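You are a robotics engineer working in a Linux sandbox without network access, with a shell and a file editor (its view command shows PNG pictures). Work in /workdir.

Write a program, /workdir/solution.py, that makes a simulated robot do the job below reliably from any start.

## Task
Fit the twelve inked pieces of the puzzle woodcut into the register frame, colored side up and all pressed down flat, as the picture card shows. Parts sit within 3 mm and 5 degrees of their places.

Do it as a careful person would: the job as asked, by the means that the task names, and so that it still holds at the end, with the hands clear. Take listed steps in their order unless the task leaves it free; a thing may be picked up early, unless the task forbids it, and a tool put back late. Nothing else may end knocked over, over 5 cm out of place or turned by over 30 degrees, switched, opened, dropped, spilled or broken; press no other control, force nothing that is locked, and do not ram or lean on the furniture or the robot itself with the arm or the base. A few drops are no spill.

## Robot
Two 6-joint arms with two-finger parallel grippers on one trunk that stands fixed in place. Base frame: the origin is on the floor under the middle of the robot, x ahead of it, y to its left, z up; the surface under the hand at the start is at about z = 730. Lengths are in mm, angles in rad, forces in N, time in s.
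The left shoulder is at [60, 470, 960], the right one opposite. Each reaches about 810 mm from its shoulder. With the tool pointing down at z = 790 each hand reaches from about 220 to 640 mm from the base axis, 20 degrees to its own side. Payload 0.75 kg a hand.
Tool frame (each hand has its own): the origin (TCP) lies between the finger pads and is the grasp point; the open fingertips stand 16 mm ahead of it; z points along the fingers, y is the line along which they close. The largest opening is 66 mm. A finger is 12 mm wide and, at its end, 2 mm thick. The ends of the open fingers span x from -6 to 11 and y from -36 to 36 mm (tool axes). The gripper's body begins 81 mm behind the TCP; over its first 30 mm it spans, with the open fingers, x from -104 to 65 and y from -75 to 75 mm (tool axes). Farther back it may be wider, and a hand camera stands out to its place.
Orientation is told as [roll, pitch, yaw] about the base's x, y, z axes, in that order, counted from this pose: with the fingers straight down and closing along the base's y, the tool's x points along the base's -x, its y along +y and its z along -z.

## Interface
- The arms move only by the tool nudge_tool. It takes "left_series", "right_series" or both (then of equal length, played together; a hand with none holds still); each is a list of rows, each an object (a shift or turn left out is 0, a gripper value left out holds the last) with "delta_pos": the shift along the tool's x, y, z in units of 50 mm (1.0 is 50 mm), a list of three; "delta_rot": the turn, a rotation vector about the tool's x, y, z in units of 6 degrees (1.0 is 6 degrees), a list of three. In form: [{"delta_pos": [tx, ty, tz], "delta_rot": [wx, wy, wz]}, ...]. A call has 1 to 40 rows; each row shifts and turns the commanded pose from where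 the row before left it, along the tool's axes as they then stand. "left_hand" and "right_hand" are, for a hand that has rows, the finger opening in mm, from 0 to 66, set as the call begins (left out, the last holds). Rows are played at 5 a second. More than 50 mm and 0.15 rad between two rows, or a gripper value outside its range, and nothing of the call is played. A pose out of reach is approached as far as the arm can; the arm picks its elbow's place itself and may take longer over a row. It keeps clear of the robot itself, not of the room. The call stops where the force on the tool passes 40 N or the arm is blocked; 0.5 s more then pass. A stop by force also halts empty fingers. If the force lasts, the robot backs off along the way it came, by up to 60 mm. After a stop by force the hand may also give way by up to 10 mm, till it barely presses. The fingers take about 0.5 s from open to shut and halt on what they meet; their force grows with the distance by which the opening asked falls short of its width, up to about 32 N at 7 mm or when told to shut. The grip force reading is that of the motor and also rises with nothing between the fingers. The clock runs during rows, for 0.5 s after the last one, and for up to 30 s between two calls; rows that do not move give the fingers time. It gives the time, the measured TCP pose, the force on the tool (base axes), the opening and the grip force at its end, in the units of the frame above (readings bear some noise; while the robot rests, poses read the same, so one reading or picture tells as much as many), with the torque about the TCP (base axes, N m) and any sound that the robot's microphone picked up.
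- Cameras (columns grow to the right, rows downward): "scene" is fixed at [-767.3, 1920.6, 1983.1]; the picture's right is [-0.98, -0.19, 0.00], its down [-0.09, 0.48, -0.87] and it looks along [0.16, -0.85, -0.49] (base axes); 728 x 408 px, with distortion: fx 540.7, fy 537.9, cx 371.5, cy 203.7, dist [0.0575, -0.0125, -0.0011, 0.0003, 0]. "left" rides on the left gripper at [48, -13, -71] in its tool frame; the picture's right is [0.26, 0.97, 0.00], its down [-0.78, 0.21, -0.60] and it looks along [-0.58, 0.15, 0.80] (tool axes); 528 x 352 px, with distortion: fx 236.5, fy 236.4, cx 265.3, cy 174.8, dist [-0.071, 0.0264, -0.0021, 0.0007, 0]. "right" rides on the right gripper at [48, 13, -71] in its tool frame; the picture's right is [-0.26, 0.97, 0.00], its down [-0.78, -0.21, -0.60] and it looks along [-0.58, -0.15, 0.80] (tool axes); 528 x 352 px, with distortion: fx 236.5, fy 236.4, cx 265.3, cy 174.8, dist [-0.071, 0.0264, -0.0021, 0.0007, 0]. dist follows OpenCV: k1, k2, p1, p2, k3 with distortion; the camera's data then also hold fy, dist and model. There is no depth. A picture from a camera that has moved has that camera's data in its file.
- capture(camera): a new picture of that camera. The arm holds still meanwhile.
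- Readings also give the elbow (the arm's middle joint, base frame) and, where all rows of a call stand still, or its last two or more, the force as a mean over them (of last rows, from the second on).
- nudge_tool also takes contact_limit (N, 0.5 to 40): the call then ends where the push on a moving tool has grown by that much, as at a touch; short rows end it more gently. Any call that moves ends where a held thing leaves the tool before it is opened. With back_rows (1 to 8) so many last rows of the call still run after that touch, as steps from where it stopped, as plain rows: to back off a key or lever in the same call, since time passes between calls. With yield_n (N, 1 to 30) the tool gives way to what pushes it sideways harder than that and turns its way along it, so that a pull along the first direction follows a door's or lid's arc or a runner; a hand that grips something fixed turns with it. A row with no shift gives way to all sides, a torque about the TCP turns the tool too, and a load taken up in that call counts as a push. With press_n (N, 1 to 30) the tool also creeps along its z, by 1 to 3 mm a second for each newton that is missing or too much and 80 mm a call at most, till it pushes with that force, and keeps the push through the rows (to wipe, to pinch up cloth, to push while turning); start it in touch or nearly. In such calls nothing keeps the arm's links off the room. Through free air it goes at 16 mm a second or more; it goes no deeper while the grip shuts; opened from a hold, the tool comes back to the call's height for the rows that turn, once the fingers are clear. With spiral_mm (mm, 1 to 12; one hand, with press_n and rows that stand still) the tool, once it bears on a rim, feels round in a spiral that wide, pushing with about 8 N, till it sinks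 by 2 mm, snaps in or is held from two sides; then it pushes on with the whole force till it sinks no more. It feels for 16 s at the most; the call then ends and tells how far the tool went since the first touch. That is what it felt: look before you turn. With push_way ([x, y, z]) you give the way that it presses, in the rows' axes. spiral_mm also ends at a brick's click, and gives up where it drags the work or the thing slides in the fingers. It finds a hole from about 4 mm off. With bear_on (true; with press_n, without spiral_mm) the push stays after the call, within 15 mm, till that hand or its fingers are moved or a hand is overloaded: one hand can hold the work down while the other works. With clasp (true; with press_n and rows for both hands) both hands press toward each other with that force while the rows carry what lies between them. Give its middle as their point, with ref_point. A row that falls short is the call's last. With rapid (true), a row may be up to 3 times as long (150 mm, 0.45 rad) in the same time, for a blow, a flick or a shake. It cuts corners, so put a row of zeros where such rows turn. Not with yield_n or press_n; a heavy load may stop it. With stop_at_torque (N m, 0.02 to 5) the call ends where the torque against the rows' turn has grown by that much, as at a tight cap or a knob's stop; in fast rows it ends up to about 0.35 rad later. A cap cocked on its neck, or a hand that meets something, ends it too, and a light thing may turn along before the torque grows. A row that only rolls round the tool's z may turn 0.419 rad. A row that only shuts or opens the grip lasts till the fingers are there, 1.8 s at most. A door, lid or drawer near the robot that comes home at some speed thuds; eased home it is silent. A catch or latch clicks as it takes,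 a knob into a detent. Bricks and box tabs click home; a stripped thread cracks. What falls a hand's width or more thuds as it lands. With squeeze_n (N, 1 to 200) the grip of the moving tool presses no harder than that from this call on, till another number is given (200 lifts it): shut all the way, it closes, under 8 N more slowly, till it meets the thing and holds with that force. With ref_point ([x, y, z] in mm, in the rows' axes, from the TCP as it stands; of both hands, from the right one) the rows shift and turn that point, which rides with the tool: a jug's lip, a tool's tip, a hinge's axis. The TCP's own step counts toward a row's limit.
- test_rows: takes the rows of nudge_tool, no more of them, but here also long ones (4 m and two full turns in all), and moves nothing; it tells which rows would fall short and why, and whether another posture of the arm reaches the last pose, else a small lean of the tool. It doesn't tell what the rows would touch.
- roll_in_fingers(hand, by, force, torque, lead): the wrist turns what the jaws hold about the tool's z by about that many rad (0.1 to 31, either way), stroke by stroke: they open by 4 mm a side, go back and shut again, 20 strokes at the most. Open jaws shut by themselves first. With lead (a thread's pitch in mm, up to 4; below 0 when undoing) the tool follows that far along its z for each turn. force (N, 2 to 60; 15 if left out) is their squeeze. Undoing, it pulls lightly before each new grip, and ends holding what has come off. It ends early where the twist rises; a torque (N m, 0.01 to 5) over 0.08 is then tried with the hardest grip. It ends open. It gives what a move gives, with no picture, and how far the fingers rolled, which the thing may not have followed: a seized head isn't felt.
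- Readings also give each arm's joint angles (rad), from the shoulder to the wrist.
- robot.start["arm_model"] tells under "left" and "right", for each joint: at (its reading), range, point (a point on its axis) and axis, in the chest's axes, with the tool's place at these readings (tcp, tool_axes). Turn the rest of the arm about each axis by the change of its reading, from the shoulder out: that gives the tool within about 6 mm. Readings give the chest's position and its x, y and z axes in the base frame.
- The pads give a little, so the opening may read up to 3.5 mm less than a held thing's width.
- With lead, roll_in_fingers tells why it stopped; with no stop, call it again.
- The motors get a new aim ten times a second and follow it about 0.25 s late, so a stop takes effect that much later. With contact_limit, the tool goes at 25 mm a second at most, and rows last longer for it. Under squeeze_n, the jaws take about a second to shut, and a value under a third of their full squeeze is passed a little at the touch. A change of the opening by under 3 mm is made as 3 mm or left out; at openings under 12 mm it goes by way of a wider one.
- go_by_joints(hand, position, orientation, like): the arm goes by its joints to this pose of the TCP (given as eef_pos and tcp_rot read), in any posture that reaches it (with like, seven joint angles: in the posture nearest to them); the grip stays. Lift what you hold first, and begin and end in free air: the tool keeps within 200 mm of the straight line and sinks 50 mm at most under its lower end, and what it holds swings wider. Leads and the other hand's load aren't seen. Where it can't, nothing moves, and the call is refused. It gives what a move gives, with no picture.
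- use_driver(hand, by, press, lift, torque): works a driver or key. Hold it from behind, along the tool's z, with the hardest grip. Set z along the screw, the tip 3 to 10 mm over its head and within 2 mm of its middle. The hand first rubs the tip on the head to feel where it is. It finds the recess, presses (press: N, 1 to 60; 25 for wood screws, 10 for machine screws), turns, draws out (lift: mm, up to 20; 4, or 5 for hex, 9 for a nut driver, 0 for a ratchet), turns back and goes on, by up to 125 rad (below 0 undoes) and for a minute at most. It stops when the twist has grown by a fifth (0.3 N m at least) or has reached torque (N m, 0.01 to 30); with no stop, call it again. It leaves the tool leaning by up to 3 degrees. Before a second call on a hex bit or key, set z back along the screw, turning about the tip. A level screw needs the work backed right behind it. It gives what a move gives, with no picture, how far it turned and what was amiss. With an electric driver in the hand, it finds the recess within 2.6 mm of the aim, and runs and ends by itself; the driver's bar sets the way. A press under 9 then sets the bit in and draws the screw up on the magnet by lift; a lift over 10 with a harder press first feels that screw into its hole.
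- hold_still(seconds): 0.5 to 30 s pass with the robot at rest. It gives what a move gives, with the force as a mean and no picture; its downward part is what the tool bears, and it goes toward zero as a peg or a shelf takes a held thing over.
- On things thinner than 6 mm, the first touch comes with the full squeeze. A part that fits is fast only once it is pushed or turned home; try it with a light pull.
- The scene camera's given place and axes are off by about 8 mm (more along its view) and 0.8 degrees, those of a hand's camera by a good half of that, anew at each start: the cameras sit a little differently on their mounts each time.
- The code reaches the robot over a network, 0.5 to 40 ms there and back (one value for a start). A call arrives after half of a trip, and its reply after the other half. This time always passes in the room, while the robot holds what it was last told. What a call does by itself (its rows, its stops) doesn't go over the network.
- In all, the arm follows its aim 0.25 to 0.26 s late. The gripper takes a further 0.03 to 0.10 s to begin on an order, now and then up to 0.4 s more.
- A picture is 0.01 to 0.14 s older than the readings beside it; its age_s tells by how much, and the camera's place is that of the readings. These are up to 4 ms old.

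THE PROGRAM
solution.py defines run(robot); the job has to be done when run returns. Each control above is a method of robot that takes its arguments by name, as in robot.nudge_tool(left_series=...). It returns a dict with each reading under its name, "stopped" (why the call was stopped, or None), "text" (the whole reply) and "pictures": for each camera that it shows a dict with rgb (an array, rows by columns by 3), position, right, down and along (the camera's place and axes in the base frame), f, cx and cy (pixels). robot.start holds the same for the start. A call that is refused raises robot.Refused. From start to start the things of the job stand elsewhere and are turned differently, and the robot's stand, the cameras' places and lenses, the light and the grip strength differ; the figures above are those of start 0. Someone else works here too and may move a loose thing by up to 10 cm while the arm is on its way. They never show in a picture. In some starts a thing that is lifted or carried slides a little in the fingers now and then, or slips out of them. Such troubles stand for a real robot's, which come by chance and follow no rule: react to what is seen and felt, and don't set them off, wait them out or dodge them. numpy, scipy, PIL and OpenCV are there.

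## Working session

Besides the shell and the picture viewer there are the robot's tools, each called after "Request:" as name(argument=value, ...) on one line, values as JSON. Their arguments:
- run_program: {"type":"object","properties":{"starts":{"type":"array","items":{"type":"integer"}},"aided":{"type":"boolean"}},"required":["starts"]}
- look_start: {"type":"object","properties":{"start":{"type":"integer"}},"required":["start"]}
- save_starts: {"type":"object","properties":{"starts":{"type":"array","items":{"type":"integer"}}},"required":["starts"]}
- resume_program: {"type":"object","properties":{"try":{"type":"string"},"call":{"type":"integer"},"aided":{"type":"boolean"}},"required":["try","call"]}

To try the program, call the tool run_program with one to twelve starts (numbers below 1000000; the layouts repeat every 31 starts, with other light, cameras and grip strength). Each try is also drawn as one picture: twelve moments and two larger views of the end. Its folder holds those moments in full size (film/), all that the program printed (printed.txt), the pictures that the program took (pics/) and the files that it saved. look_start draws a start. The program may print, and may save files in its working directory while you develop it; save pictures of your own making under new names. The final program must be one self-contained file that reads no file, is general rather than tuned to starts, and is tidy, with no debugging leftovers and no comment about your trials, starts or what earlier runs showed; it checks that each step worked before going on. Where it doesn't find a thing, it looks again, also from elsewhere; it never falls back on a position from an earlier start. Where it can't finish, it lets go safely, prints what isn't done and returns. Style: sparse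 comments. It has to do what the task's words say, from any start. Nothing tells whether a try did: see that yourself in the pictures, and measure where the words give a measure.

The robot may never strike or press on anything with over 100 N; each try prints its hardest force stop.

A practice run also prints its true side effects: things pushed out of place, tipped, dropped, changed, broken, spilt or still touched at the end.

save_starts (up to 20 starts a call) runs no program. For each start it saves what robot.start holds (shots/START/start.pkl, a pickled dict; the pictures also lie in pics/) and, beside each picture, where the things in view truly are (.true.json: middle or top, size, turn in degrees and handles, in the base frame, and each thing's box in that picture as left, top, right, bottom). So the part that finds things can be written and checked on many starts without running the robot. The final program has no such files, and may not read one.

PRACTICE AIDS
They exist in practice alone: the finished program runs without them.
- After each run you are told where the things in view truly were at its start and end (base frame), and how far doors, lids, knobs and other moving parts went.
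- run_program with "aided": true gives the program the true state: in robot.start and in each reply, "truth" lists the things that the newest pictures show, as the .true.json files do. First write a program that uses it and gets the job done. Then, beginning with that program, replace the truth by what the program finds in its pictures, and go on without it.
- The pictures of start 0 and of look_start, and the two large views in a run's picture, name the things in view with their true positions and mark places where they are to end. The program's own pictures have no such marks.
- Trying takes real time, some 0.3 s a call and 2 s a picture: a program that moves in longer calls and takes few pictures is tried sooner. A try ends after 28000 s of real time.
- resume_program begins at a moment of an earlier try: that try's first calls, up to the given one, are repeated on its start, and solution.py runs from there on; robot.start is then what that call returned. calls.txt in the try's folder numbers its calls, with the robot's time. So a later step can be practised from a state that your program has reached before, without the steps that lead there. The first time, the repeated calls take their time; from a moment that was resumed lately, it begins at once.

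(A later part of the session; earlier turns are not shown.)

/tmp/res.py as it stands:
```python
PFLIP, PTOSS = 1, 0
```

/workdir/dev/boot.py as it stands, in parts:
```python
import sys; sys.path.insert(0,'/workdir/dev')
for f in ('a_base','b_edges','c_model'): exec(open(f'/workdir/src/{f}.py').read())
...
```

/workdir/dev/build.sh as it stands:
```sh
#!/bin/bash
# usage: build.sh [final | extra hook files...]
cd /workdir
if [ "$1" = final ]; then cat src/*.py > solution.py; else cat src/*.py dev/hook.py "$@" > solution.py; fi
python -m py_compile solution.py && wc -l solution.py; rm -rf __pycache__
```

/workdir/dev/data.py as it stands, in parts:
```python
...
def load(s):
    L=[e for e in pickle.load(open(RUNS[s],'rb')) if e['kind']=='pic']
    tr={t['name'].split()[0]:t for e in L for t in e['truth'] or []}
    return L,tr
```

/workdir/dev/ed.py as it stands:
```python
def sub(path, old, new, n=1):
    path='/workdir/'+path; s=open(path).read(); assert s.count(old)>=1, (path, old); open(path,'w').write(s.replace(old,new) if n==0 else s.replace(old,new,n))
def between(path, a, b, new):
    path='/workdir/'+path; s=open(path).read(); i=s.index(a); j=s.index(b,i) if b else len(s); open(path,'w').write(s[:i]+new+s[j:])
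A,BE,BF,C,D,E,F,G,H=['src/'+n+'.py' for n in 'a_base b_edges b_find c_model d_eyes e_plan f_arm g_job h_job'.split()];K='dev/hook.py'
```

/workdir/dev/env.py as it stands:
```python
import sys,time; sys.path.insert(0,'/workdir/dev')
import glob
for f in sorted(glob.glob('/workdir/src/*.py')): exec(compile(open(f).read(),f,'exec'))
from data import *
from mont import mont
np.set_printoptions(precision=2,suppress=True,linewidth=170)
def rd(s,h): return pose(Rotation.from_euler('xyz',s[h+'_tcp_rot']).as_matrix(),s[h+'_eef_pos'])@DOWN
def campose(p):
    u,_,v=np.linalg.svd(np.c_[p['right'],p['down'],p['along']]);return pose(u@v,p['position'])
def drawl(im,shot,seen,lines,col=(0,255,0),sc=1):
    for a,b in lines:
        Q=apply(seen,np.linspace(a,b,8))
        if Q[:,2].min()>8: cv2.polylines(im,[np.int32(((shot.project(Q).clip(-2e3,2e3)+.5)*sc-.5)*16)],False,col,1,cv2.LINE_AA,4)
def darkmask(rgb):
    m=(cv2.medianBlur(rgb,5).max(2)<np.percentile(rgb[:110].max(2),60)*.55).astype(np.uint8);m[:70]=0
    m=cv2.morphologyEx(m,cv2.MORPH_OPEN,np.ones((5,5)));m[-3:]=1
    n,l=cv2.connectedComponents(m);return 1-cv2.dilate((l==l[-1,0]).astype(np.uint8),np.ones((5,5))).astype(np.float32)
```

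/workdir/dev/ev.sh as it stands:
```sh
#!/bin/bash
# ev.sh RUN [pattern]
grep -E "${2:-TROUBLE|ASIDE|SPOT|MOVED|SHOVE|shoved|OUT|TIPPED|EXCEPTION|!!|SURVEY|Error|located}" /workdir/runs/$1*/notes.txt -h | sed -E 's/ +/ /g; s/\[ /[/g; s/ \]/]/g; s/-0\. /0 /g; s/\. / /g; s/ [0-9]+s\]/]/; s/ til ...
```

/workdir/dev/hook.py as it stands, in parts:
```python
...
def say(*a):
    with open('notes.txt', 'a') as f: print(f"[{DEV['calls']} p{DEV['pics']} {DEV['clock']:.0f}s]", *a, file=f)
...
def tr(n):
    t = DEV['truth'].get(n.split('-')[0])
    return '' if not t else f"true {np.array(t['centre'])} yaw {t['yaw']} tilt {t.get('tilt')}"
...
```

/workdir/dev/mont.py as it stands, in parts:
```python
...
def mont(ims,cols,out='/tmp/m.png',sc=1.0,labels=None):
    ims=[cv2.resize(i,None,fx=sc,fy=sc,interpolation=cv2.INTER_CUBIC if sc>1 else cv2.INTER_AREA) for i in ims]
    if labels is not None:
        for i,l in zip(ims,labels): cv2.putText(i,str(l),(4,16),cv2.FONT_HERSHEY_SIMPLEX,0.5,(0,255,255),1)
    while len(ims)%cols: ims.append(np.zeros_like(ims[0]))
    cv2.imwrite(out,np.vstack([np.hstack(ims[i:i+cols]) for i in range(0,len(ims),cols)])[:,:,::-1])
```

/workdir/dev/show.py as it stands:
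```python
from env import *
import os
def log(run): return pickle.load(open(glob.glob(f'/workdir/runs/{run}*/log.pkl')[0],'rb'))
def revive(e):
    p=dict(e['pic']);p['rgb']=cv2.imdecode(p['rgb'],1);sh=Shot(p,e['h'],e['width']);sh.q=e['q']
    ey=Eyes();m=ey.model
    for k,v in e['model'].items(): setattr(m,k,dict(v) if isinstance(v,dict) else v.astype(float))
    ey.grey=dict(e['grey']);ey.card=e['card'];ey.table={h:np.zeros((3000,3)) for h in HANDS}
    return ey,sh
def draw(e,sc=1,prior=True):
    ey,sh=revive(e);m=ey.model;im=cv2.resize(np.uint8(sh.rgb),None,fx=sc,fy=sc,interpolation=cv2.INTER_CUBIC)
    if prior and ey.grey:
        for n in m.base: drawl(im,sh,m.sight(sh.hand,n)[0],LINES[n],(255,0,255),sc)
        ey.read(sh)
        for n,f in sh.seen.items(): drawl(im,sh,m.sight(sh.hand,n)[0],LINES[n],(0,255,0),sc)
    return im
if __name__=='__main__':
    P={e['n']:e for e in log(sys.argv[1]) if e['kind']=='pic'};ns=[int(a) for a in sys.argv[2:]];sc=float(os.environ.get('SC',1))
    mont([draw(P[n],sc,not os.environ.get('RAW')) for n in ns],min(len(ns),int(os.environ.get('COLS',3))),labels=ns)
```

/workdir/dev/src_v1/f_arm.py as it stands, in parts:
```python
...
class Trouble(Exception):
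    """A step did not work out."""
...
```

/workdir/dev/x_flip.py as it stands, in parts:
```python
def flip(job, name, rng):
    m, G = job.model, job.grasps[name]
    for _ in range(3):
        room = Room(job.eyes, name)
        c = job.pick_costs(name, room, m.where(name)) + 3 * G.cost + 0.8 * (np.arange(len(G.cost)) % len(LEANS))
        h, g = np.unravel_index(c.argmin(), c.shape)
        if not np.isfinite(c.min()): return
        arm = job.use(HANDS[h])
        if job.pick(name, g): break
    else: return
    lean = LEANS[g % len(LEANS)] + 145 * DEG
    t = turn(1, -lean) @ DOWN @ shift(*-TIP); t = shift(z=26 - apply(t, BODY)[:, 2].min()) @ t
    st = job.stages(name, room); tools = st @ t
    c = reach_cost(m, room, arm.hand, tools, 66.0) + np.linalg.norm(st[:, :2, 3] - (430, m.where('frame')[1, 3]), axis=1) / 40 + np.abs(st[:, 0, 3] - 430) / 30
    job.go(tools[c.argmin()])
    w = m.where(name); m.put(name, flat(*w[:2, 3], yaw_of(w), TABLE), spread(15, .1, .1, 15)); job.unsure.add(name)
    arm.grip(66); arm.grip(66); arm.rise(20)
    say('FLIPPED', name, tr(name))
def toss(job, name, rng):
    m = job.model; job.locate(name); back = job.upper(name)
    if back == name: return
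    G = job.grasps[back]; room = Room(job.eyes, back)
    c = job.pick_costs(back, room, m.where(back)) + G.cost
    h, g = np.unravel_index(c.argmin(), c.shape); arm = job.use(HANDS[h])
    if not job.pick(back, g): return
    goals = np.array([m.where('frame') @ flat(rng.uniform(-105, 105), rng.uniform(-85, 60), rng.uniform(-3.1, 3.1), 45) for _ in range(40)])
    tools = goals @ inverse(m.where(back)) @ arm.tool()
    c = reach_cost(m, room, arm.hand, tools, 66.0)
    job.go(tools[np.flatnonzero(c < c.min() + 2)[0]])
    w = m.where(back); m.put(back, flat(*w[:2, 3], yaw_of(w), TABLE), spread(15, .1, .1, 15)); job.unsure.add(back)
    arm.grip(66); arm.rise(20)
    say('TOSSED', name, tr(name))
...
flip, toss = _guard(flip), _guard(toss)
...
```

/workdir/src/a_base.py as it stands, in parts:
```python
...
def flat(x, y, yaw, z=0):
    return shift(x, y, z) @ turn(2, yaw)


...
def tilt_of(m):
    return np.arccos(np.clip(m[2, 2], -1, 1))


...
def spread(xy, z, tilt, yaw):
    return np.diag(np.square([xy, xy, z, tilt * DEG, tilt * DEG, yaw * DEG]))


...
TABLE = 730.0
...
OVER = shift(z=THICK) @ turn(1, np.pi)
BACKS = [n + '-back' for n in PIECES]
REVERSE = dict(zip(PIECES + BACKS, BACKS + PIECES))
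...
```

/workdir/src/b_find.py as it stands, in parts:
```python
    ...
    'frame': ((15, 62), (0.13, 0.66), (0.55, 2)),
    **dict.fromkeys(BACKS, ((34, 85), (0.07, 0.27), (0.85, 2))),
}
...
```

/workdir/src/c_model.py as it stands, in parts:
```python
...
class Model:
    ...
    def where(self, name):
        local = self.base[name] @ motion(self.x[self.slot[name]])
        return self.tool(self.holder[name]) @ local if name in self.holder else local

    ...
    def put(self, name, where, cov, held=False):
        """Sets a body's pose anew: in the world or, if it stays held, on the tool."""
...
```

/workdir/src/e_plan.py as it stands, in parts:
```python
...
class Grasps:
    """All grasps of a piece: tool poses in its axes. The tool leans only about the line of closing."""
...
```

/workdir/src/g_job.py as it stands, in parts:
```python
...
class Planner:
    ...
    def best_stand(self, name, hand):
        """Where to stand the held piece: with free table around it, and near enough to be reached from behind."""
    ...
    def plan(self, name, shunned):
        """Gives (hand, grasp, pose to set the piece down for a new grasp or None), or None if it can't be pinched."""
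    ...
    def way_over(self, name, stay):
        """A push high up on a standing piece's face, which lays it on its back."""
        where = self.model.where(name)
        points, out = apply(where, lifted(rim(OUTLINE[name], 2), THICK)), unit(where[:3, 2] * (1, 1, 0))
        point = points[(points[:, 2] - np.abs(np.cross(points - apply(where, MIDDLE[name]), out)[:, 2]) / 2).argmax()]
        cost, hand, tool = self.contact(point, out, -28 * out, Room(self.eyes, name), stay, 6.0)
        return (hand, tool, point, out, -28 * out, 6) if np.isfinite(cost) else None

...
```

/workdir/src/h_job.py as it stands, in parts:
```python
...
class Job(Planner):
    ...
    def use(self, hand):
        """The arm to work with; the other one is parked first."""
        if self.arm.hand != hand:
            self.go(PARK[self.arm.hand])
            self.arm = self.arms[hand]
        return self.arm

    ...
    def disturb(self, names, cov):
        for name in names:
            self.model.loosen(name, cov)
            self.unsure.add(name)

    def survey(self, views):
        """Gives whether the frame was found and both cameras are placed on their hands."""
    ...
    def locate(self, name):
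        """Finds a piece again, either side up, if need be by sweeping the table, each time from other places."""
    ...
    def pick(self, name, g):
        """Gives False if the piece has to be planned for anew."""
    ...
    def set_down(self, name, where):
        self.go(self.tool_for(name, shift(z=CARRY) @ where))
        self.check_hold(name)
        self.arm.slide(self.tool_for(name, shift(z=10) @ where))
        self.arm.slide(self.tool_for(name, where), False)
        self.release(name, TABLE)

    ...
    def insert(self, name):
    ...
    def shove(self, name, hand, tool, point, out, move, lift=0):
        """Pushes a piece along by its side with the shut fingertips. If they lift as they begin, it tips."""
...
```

View /tmp/m.png

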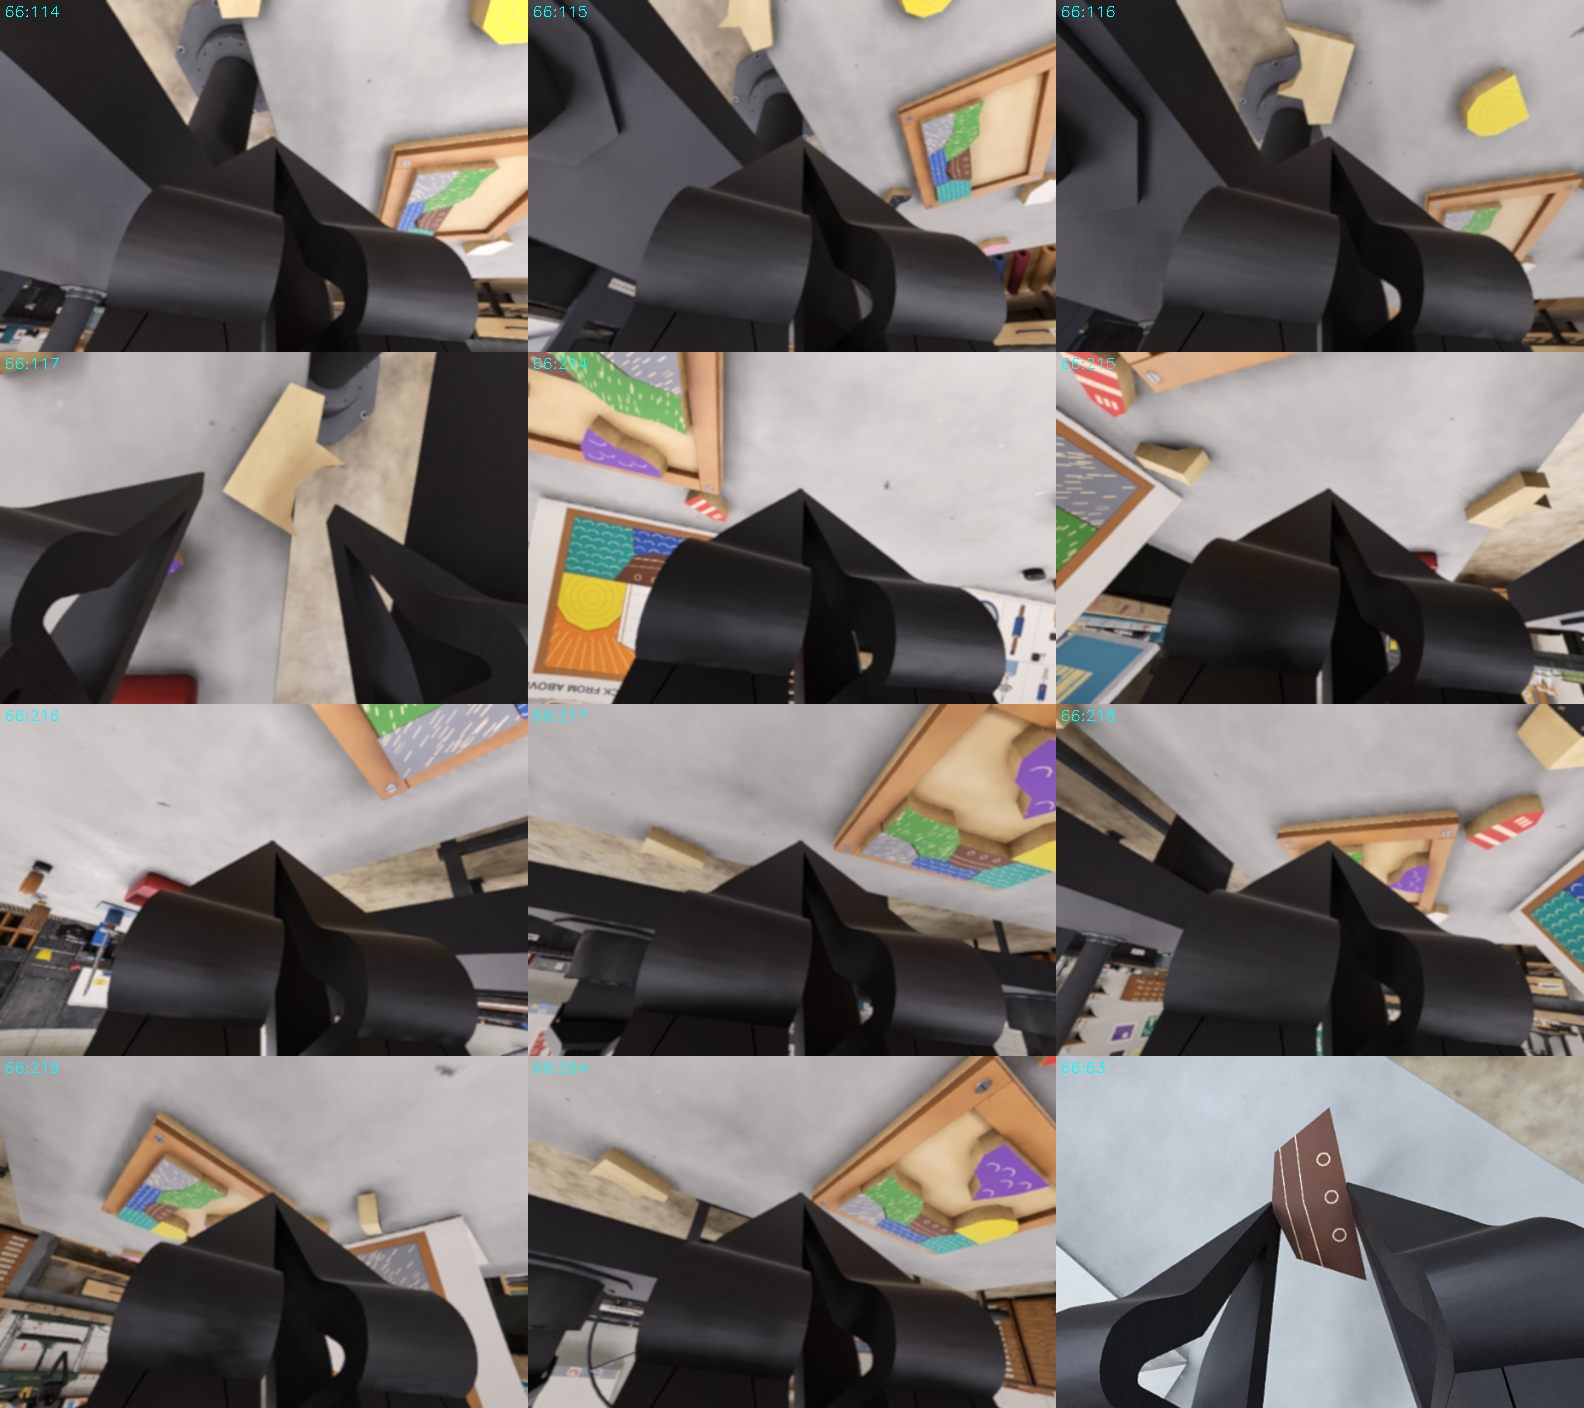

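```bash
cd /workdir && cat > /tmp/e5.py <<'E'
import sys; sys.path.insert(0,'/workdir/dev')
from ed import *
sub(BF,"((34, 85), (0.07, 0.27), (0.85, 2))","((34, 85), (0.07, 0.45), (0.85, 2))")
sub(H,"""                self.unsure.add(name)
                return False
        elif""","""                self.unsure.add(name)
                raise Trouble('it is not seen under the hand')
        elif""")
between('dev/x_flip.py',"def flip(job, name, rng):","def toss(",'''def flip(job, name, rng):
    m, keep = job.model, job.grasps[name]
    try:
        for _ in range(4):
            if name in job.unsure or name not in m.base: job.locate(name)
            BACKS.append(name)
            try:
                job.grasps[name] = Grasps(name); plan = job.plan(name, 0)
            finally: BACKS.pop()
            if plan is None: return
            hand, g, stage = plan; job.use(hand)
            if not job.pick(name, g): continue
            if stage is None: break
            job.set_down(name, stage)
        else: return
        job.set_down(name, job.best_stand(name, hand))
    finally: job.grasps[name] = keep
    if name in job.unsure: job.locate(name)
    if tilt_of(m.where(name)) < 1: return
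    back = REVERSE[name]; m.put(back, m.where(name) @ OVER, spread(1, 1, 1, 1))
    look = job.look; job.look = lambda: (lambda s: (s.missed.clear(), s)[1])(look())
    try: job.shove(back, *job.way_over(back, hand))
    finally: del job.look
    w = m.where(back); job.unsure.discard(back); m.put(name, flat(*w[:2, 3], 0, TABLE), spread(15, .1, .1, 15)); job.unsure.add(name)
    say('FLIPPED', name, tr(name))
''')
E
python /tmp/e5.py; dev/build.sh /tmp/res.py dev/x_flip.py
```

```text
2404 solution.py
```

Request:
run_program(starts=[667,668], aided=true)

```text
start 667: the program ran to its end; ended at 4859 s after 2492 calls; force stops 0; side effects: pz cloud is still touched; picture: runs/048_start667/film.png
truly, at the start (base frame, mm): grey woodcut piece middle [540.0, 217.0, 739.0], turned -94.0 degrees; blue woodcut piece middle [443.0, 91.0, 739.0], turned -74.0 degrees; teal woodcut piece middle [385.0, -333.0, 739.0], turned 168.0 degrees; green woodcut piece middle [302.0, -217.0, 739.0], turned 174.0 degrees; brown woodcut piece middle [401.0, -207.0, 739.0], turned -117.0 degrees; yellow woodcut piece middle [541.0, 56.0, 739.0], turned 136.0 degrees; white woodcut piece middle [301.0, -380.0, 739.0], turned -49.0 degrees; pink woodcut piece middle [504.0, -332.0, 739.0], turned -43.0 degrees; red woodcut piece middle [554.0, -44.0, 739.0], turned 71.0 degrees; black woodcut piece middle [617.0, -149.0, 739.0], turned -23.0 degrees; purple woodcut piece middle [294.0, -106.0, 739.0], turned -37.0 degrees; orange woodcut piece middle [337.0, 220.0, 739.0], turned 122.0 degrees
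truly, at the end (base frame, mm): grey woodcut piece middle [381.0, 3.0, 748.0], turned -90.0 degrees; blue woodcut piece middle [374.0, -60.0, 748.0], turned -90.0 degrees; teal woodcut piece middle [387.0, -122.0, 748.0], turned -90.0 degrees; green woodcut piece middle [407.0, -9.0, 748.0], turned -90.0 degrees; brown woodcut piece middle [395.0, -74.0, 748.0], turned -88.0 degrees; yellow woodcut piece middle [442.0, -323.0, 739.0], turned -176.0 degrees; white woodcut piece middle [445.0, -77.0, 748.0], turned -88.0 degrees; pink woodcut piece middle [441.0, -33.0, 748.0], turned -89.0 degrees; red woodcut piece middle [454.0, -3.0, 748.0], turned -89.0 degrees; black woodcut piece middle [429.0, -286.0, 752.0], turned -172.0 degrees; orange woodcut piece middle [324.0, 206.0, 757.0], turned 121.0 degrees; scrap tray middle [350.0, 460.0, 745.0], turned -90.0 degrees; knurled end nut middle [550.0, 560.0, 738.0], turned -90.0 degrees; roller handle middle [560.0, 640.0, 752.0], turned -90.0 degrees; roller spindle middle [380.0, 750.0, 846.0], turned -90.0 degrees
{'grey': 5, 'blue': 4, 'teal': 4, 'green': 3, 'brown': 1, 'orange': 16, 'yellow': 14, 'purple': 14, 'black': 12, 'white': 9, 'red': 4, 'pink': 5}
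Not in place: yellow, black, purple, orange. Last trouble: the grip is wrong
{'SURVEY:': 1, 'PLAN': 32, 'RELEASED': 31, 'SPOT': 448, 'SHOVE': 26, 'FLIPPED': 8, 'IN': 8, 'TROUBLE': 14, 'ASIDE': 1, 'EXCEPTION': 1} inside 8
clock 4858.5 calls 2492 pics 1026 cpu 815

start 668: the program ran to its end; ended at 2875 s after 1606 calls; force stops 0; side effects: none; picture: runs/048_start668/film.png
truly, at the start (base frame, mm): grey woodcut piece middle [611.0, 263.0, 739.0], turned 40.0 degrees; blue woodcut piece middle [372.0, 331.0, 739.0], turned 177.0 degrees; teal woodcut piece middle [606.0, 78.0, 739.0], turned -147.0 degrees; green woodcut piece middle [360.0, 50.0, 739.0], turned -63.0 degrees; brown woodcut piece middle [364.0, -41.0, 739.0], turned -173.0 degrees; yellow woodcut piece middle [339.0, 255.0, 739.0], turned -23.0 degrees; white woodcut piece middle [325.0, -163.0, 739.0], turned 158.0 degrees; pink woodcut piece middle [465.0, -135.0, 739.0], turned -62.0 degrees; red woodcut piece middle [543.0, 342.0, 739.0], turned 102.0 degrees; black woodcut piece middle [345.0, 135.0, 739.0], turned 100.0 degrees; purple woodcut piece middle [589.0, 490.0, 739.0], turned 2.0 degrees; orange woodcut piece middle [427.0, 527.0, 739.0], turned -55.0 degrees
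truly, at the end (base frame, mm): grey woodcut piece middle [431.0, 253.0, 748.0], turned -90.0 degrees; blue woodcut piece middle [424.0, 188.0, 748.0], turned -90.0 degrees; teal woodcut piece middle [437.0, 127.0, 748.0], turned -90.0 degrees; green woodcut piece middle [457.0, 241.0, 748.0], turned -90.0 degrees; brown woodcut piece middle [445.0, 176.0, 748.0], turned -90.0 degrees; yellow woodcut piece middle [488.0, 126.0, 748.0], turned -90.0 degrees; white woodcut piece middle [494.0, 173.0, 748.0], turned -90.0 degrees; pink woodcut piece middle [492.0, 215.0, 748.0], turned -91.0 degrees; red woodcut piece middle [507.0, 248.0, 748.0], turned -90.0 degrees; black woodcut piece middle [514.0, 264.0, 748.0], turned -90.0 degrees; purple woodcut piece middle [525.0, 208.0, 748.0], turned -90.0 degrees; orange woodcut piece middle [521.0, 138.0, 748.0], turned -90.0 degrees; scrap tray middle [400.0, 710.0, 745.0], turned -90.0 degrees
{'grey': 10, 'blue': 4, 'teal': 3, 'green': 1, 'brown': 2, 'orange': 2, 'yellow': 3, 'purple': 1, 'black': 1, 'white': 11, 'red': 4, 'pink': 9}
All twelve pieces lie in their places, pressed flat.
{'SURVEY:': 1, 'PLAN': 42, 'RELEASED': 30, 'SPOT': 231, 'SHOVE': 26, 'FLIPPED': 6, 'TROUBLE': 15, 'ASIDE': 1, 'IN': 12, 'MOVED': 2, 'EXCEPTION': 1} inside 12
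clock 2874.7 calls 1606 pics 558 cpu 285
```

```bash
cd /workdir && cat > dev/fl.sh <<'E'
#!/bin/bash
/workdir/dev/ev.sh $1 "TROUBLE|FLIPPED|TOSSED|located [a-z-]* at|PLAN .*back|RELEASED .*back|EXCEP|MOVED|SHOVE .* at" | sed -E 's/TIPPED.*//; s/(-?[0-9]+)\.[0-9]*/\1/g' | cut -c1-130
E
chmod +x dev/fl.sh; dev/fl.sh 048_start667; grep -A12 EXCEPTION runs/048_start66[78]/notes.txt | grep -i "error"
```

```text
[84 p34] located grey at [421 226 744 -74 51 0] true [424 237 744] yaw -34 tilt 90
[84 p34] SHOVE grey-back left [15 23 -0] at [431 241 744 0 -102 84]
[93 p36] FLIPPED grey true [425 237 744] yaw -35 tilt 90
[114 p46] located grey at [431 256 741 29 55 -134] true [425 237 744] yaw -35 tilt 90
[114 p46] SHOVE grey left [5 27 -0] at [431 256 741 29 55 -134]
[137 p57] located grey at [430 257 740 30 52 -127] true [425 237 744] yaw -35 tilt 90
[137 p57] SHOVE grey left [4 27 -0] at [430 257 740 30 52 -127]
[143 p60] located grey at [439 256 740 75 43 -132] true [425 237 744] yaw -35 tilt 90
[143 p60] SHOVE grey left [20 18 -0] at [439 256 740 75 43 -132]
[172 p71] located grey at [415 232 745 -85 32 -21] true [418 242 745] yaw -35 tilt 90
[172 p71] SHOVE grey left [-15 -23 0] at [415 232 745 -85 32 -21]
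[183 p74] located grey at [409 223 730 0 0 -26] true [407 226 739] yaw -26 tilt 0
[220 p85] SHOVE blue-back left [24 14 -0] at [421 190 764 13 -90 35]
[230 p87] FLIPPED blue true [446 208 739] yaw -136 tilt 180
[260 p101] located blue-back at [448 204 730 0 0 43] true [446 208 739] yaw -136 tilt 180
[260 p101] PLAN blue-back left g 1 cost 6 w 23 lean -40 at [448 204 730 0 0 43] stage None
[276 p105] RELEASED blue-back at [422 166 764 -93 -39 -81] true [425 177 765] yaw 150 tilt 90 
[291 p112] located blue at [434 182 761 83 69 -100] true [425 177 765] yaw 150 tilt 90
[291 p112] SHOVE blue left [13 24 -0] at [434 182 761 83 69 -100]
[315 p121] located blue at [434 183 761 87 65 -101] true [425 177 765] yaw 150 tilt 90
[315 p121] SHOVE blue left [14 24 -0] at [434 183 761 87 65 -101]
[326 p124] located blue at [446 209 730 0 0 -134] true [444 212 739] yaw -134 tilt 0
[364 p135] SHOVE teal-back right [0 28 -0] at [399 -354 757 69 -69 69]
[374 p137] FLIPPED teal true [403 -329 739] yaw -90 tilt 180
[403 p151] located teal-back at [400 -330 730 0 0 89] true [403 -329 739] yaw -90 tilt 180
[403 p151] PLAN teal-back right g 1 cost 1 w 49 lean -40 at [400 -330 730 0 0 89] stage None
[420 p155] RELEASED teal-back at [415 -347 758 -46 -80 -46] unsure true [413 -338 758] yaw -52 tilt 90 
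[436 p163] located teal at [407 -330 756 44 82 -48] true [413 -338 758] yaw -52 tilt 90
[436 p163] SHOVE teal right [-14 24 0] at [407 -330 756 44 82 -48]
[461 p173] located teal at [406 -331 756 46 81 -46] true [413 -338 758] yaw -51 tilt 90
[461 p173] SHOVE teal right [-14 24 0] at [406 -331 756 46 81 -46]
[472 p176] located teal at [394 -312 730 0 0 -59] true [396 -311 739] yaw -59 tilt 0
[525 p191] SHOVE green-back right [24 14 -0] at [285 -251 769 109 29 -110]
[534 p193] FLIPPED green true [315 -232 739] yaw 34 tilt 180
[563 p207] located green-back at [314 -232 730 0 0 -146] true [315 -232 739] yaw 34 tilt 180
[563 p207] PLAN green-back right g 91 cost 8 w 45 lean -32 at [314 -232 730 0 0 -146] stage None
[579 p211] RELEASED green-back at [263 -242 770 0 90 -0] unsure true [273 -241 770] yaw -79 tilt 90 
[593 p218] located green at [282 -241 767 0 -90 0] true [273 -241 770] yaw -79 tilt 90
[593 p218] SHOVE green right [28 0 -0] at [282 -241 767 0 -90 0]
[605 p221] located green at [319 -235 730 0 0 0] true [320 -235 739] yaw 1 tilt 0
[631 p230] TROUBLE it is not seen in the hand
[640 p232] located brown at [402 -232 730 0 0 -114] true [403 -231 739] yaw -114 tilt 0
[691 p247] located orange at [314 209 756 -81 47 -46] true [319 215 757] yaw -60 tilt 90
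[691 p247] SHOVE orange-back left [24 13 -0] at [329 218 755 -52 -90 90]
[700 p249] FLIPPED orange true [344 230 739] yaw -63 tilt 180
[730 p263] located orange-back at [347 228 730 0 0 116] true [344 230 739] yaw -63 tilt 180
[730 p263] PLAN orange-back left g 23 cost 10 w 53 lean -40 at [347 228 730 0 0 116] stage None
[747 p267] RELEASED orange-back at [319 199 756 -81 46 -46] unsure true [324 206 757] yaw 121 tilt 90 
[842 p313] TROUBLE it is not to be seen
[937 p359] TROUBLE it is not to be seen
[1032 p405] TROUBLE it is not to be seen
[1158 p459] TROUBLE it is not to be seen
[1261 p509] TROUBLE it is not to be seen
[1356 p555] TROUBLE it is not to be seen
[1473 p606] TROUBLE it is not to be seen
[1579 p656] TROUBLE it is not to be seen
[1678 p703] TROUBLE it is not to be seen
[1724 p721] located black-back at [449 -247 730 0 0 169] true [450 -246 739] yaw -10 tilt 180
[1724 p721] EXCEPTION Traceback (most recent call last):
[1724 p721] PLAN black-back right g 23 cost 3 w 21 lean -40 at [449 -247 730 0 0 169] stage None
[1742 p725] RELEASED black-back at [437 -292 764 -89 0 -0] unsure true [438 -282 764] yaw -180 tilt 90 
[1750 p729] located black at [437 -274 764 -1 -126 127] true [438 -282 764] yaw -180 tilt 90
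[1750 p729] SHOVE black right [0 28 -0] at [437 -274 764 -1 -126 127]
[1855 p778] TROUBLE it is not to be seen
[1975 p836] TROUBLE it is not to be seen
[1992 p840] SHOVE white-back right [14 -24 -0] at [311 -369 761 30 -110 -110]
[2001 p842] FLIPPED white true [329 -392 739] yaw 33 tilt 180
[2030 p856] located white-back at [326 -392 730 0 0 -147] true [329 -392 739] yaw 33 tilt 180
[2030 p856] PLAN white-back right g 1 cost 1 w 41 lean -40 at [326 -392 730 0 0 -147] stage None
[2046 p860] RELEASED white-back at [306 -354 761 87 23 23] unsure true [312 -362 762] yaw -149 tilt 90 
[2141 p906] TROUBLE it is not to be seen
[2144 p907] located white at [315 -369 761 28 -110 -110] true [312 -362 762] yaw -149 tilt 90
[2144 p907] SHOVE white right [14 -24 -0] at [315 -369 761 28 -110 -110]
[2169 p913] SHOVE red-back right [13 -24 -0] at [255 -53 757 29 -110 -111]
[2179 p915] FLIPPED red true [266 -73 739] yaw 30 tilt 180
[2209 p929] located red-back at [266 -73 730 0 0 -150] true [266 -73 739] yaw 30 tilt 180
[2209 p929] PLAN red-back right g 133 cost 7 w 26 lean -40 at [266 -73 730 0 0 -150] stage None
[2215 p930] TROUBLE the grip is wrong
[2220 p932] located red-back at [243 -41 730 0 0 -144] true [243 -42 739] yaw 36 tilt 180
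[2220 p932] PLAN red-back right g 178 cost 7 w 26 lean -36 at [243 -41 730 0 0 -144] stage None
[2236 p936] RELEASED red-back at [246 -37 757 87 23 23] unsure true [250 -45 758] yaw -149 tilt 90 
[2250 p943] located red at [255 -53 756 29 -109 -110] true [250 -45 758] yaw -149 tilt 90
[2250 p943] SHOVE red right [14 -24 -0] at [255 -53 756 29 -109 -110]
[2261 p946] located red at [266 -72 730 0 0 -149] true [266 -72 739] yaw -149 tilt 0
[2322 p969] located pink at [576 -406 746 -62 -75 -68] true [578 -396 746] yaw -174 tilt 90
[2322 p969] SHOVE pink-back right [-2 27 -0] at [574 -389 745 66 68 -61]
[2331 p971] FLIPPED pink true [575 -377 739] yaw 108 tilt 180
[2360 p985] located pink-back at [573 -379 730 0 0 -72] true [575 -377 739] yaw 108 tilt 180
[2360 p985] PLAN pink-back right g 33 cost 1 w 38 lean 0 at [573 -379 730 0 0 -72] stage [521 -241]
[2377 p989] RELEASED pink-back at [520 -241 730 0 0 -180] 
[2377 p989] PLAN pink-back right g 45 cost 3 w 34 lean -40 at [520 -241 730 0 0 -180] stage None
[2393 p993] RELEASED pink-back at [520 -413 759 -0 127 127] unsure true [479 -401 746] yaw -9 tilt 90 
[2407 p1000] located pink at [482 -394 747 79 62 -78] true [479 -401 746] yaw -9 tilt 90
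[2407 p1000] SHOVE pink right [6 27 0] at [482 -394 747 79 62 -78]
[2411 p1002] located pink at [483 -394 746 72 70 -81] true [479 -401 746] yaw -9 tilt 90
[2411 p1002] SHOVE pink right [4 27 0] at [483 -394 746 72 70 -81]
[2422 p1005] located pink at [481 -382 730 0 0 70] true [483 -381 739] yaw 71 tilt 0
[2442 p1012] SHOVE white right [13 -24 -0] at [329 -393 764 26 -110 -109]
[2454 p1015] located white at [327 -392 730 0 0 -151] true [330 -393 739] yaw -151 tilt 0
runs/048_start667/notes.txt-KeyError: 'black'
runs/048_start668/notes.txt-KeyError: 'yellow'
```

```bash
cd /workdir/dev && export OMP_NUM_THREADS=1 OPENBLAS_NUM_THREADS=1; ls -la ../runs/048*/log.pkl; cat > mk_stand.py <<'E'
from show import *
import re
out=[]
for run in sys.argv[2:]:
    P={e['n']:e for e in log(run) if e['kind']=='pic'}
    seen=Counter()
    for l in open(glob.glob(f'/workdir/runs/{run}*/notes.txt')[0]):
        m=re.match(r'\[\d+ p(\d+) \d+s\]\s+find_standing (\S+) (\w+)',l)
        if m:
            e=dict(P[int(m[1])]);t=e['truth'].get(m[2]);key=(m[2],tuple(t['centre']) if t else None)
            seen[key]+=1
            if seen[key]<=12: e.update(run=run,name=m[2],res=m[3],key=key);out.append(e)
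    del P
pickle.dump(out,open(sys.argv[1],'wb'))
last=None
for i,e in enumerate(out):
    if e['key']!=last: print('\n',i,e['run'][-3:],e['key'],(e['truth'].get(e['name']) or {}).get('tilt'),end=' ')
    last=e['key'];print(e['res'][0],end='')
E
python mk_stand.py /tmp/stand1.pkl 047_start666 048_start667 048_start668
```

```text
-rw-r--r-- 1 agent agent 309789891 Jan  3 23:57 ../runs/048_start667/log.pkl
-rw-r--r-- 1 agent agent 177551889 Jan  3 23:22 ../runs/048_start668/log.pkl

 0 666 ('brown', (524.0, -198.0, 745.0)) 90 FFFFFTFFFT
 10 666 ('orange', (237.0, 385.0, 739.0)) 180 FFFFFF
 16 666 ('yellow', (503.0, 323.0, 739.0)) 180 FFFFFF
 22 666 ('yellow', (516.0, 344.0, 753.0)) 90 FFT
 25 666 ('purple', (441.0, 314.0, 753.0)) 90 FFFFFT
 31 666 ('black', (577.0, 265.0, 740.0)) 90 FFFFFFFFFF
 41 666 ('pink', None) None FFFFFF
 47 666 ('pink', (412.0, -252.0, 746.0)) 90 FT
 49 666 ('black', (577.0, 265.0, 740.0)) 90 FF
 51 667 ('grey', (424.0, 237.0, 744.0)) 90 FFFT
 55 667 ('grey', (425.0, 237.0, 744.0)) 90 FFFTFFFF
 63 667 ('grey', (418.0, 242.0, 745.0)) 90 FFT
 66 667 ('blue', (446.0, 208.0, 739.0)) 180 FFFFFF
 72 667 ('blue', (425.0, 177.0, 765.0)) 90 TT
 74 667 ('teal', (403.0, -329.0, 739.0)) 180 FFFFFF
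 80 667 ('teal', (413.0, -338.0, 758.0)) 90 FTFT
 84 667 ('green', (315.0, -232.0, 739.0)) 180 FFFFFF
 90 667 ('green', (273.0, -241.0, 770.0)) 90 T
 91 667 ('orange', (344.0, 230.0, 739.0)) 180 FFFFFF
 97 667 ('orange', (324.0, 206.0, 757.0)) 90 FFFFFFFFFFFF
 109 667 ('yellow', (443.0, -279.0, 754.0)) 90 FFFFFFFFFFFF
 121 667 ('purple', (120.0, -45.0, 164.0)) 90 FFFFFFFFFFFF
 133 667 ('black', (450.0, -246.0, 739.0)) 180 FFFFFF
 139 667 ('black', (438.0, -282.0, 764.0)) 90 FFFFFFFFFFFF
 151 667 ('white', (329.0, -392.0, 739.0)) 180 FFFFFF
 157 667 ('white', (312.0, -362.0, 762.0)) 90 FFFFFF
 163 667 ('red', (266.0, -73.0, 739.0)) 180 FFFFFF
 169 667 ('red', (250.0, -45.0, 758.0)) 90 T
 170 667 ('pink', (578.0, -396.0, 746.0)) 90 FFFFFT
 176 667 ('pink', (575.0, -377.0, 739.0)) 180 FFFFFF
 182 667 ('pink', (479.0, -401.0, 746.0)) 90 T
 183 668 ('grey', (545.0, 410.0, 745.0)) 90 T
 184 668 ('grey', (527.0, 400.0, 739.0)) 180 FFFFFF
 190 668 ('grey', (507.0, 410.0, 758.0)) 90 T
 191 668 ('grey', (508.0, 409.0, 758.0)) 90 FT
 193 668 ('grey', (502.0, 409.0, 758.0)) 90 TFTT
 197 668 ('blue', (359.0, 364.0, 739.0)) 180 FFFFFF
 203 668 ('blue', (345.0, 355.0, 765.0)) 90 T
 204 668 ('teal', (409.0, 395.0, 739.0)) 180 FFFFFF
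 210 668 ('teal', (387.0, 379.0, 757.0)) 90 T
 211 668 ('yellow', (312.0, 248.0, 739.0)) 180 FFFFFF
 217 668 ('yellow', (302.0, 233.0, 754.0)) 90 T
 218 668 ('white', (341.0, -153.0, 758.0)) 90 FFFFFFT
 225 668 ('red', (536.0, 460.0, 739.0)) 180 FFFFFF
 231 668 ('red', (520.0, 432.0, 758.0)) 90 T
 232 668 ('pink', (316.0, -144.0, 746.0)) 90 FFTFFFFTFFFF
 244 668 ('grey', (519.0, 376.0, 739.0)) 180 FFFFFF
 250 668 ('grey', (497.0, 373.0, 758.0)) 90 F
```

```bash
cd /workdir/dev && export OMP_NUM_THREADS=1 OPENBLAS_NUM_THREADS=1; cat > m4.py <<'E'
from show import *
S=pickle.load(open(sys.argv[1],'rb'));ns=[int(a) for a in sys.argv[2:]]
mont([draw(S[n],1,False)[:230] for n in ns],3,labels=[f"{n} {S[n]['name']}" for n in ns])
E
python m4.py /tmp/stand1.pkl 97 98 99 100 101 102 109 110 111 112 113 114 139 140 141 142 143 144
```

```text
(no output)
```

View /tmp/m.png

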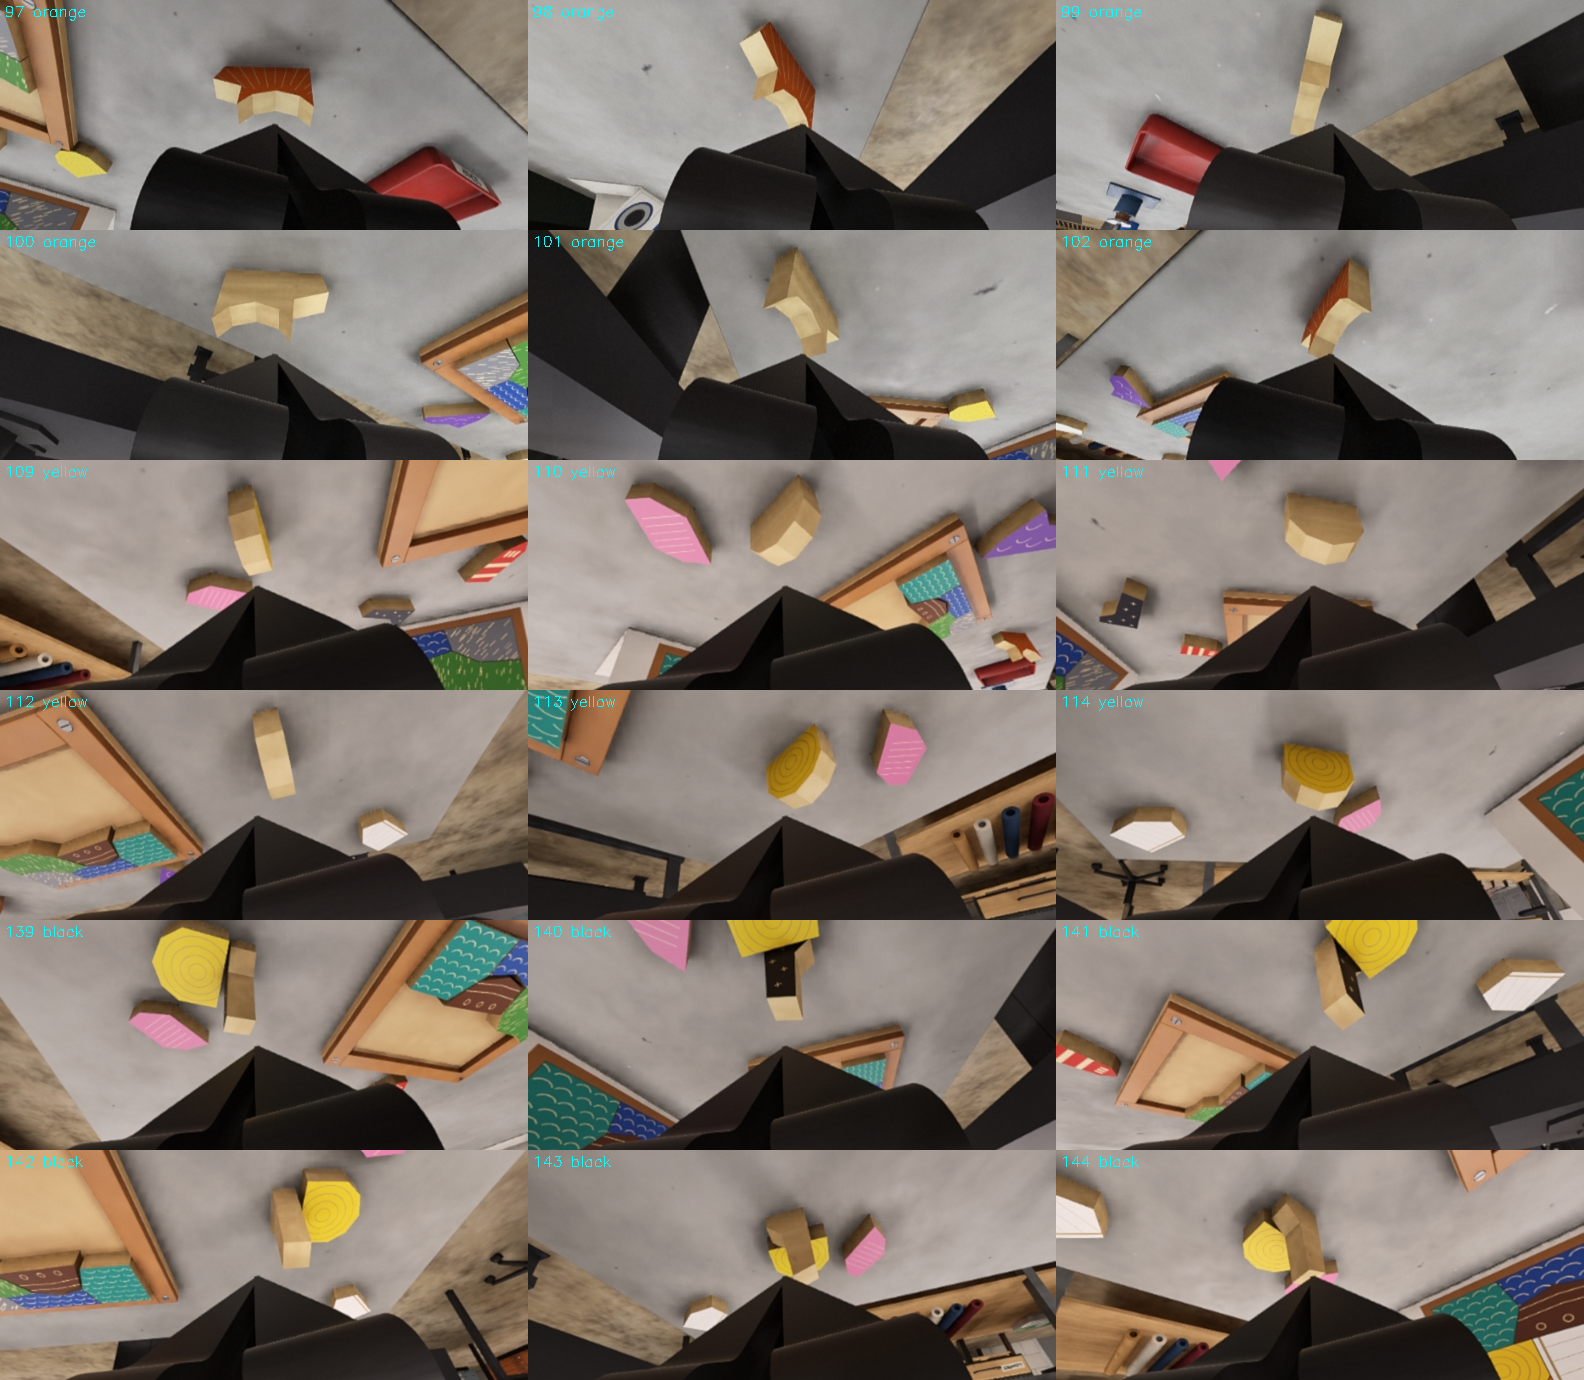

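```bash
cd /workdir/dev && export OMP_NUM_THREADS=1 OPENBLAS_NUM_THREADS=1; python m4.py /tmp/stand1.pkl 3 4 5 54 58 65 157 158 159 160 161 162 29 30 175 190 203 210
```

```text
(no output)
```

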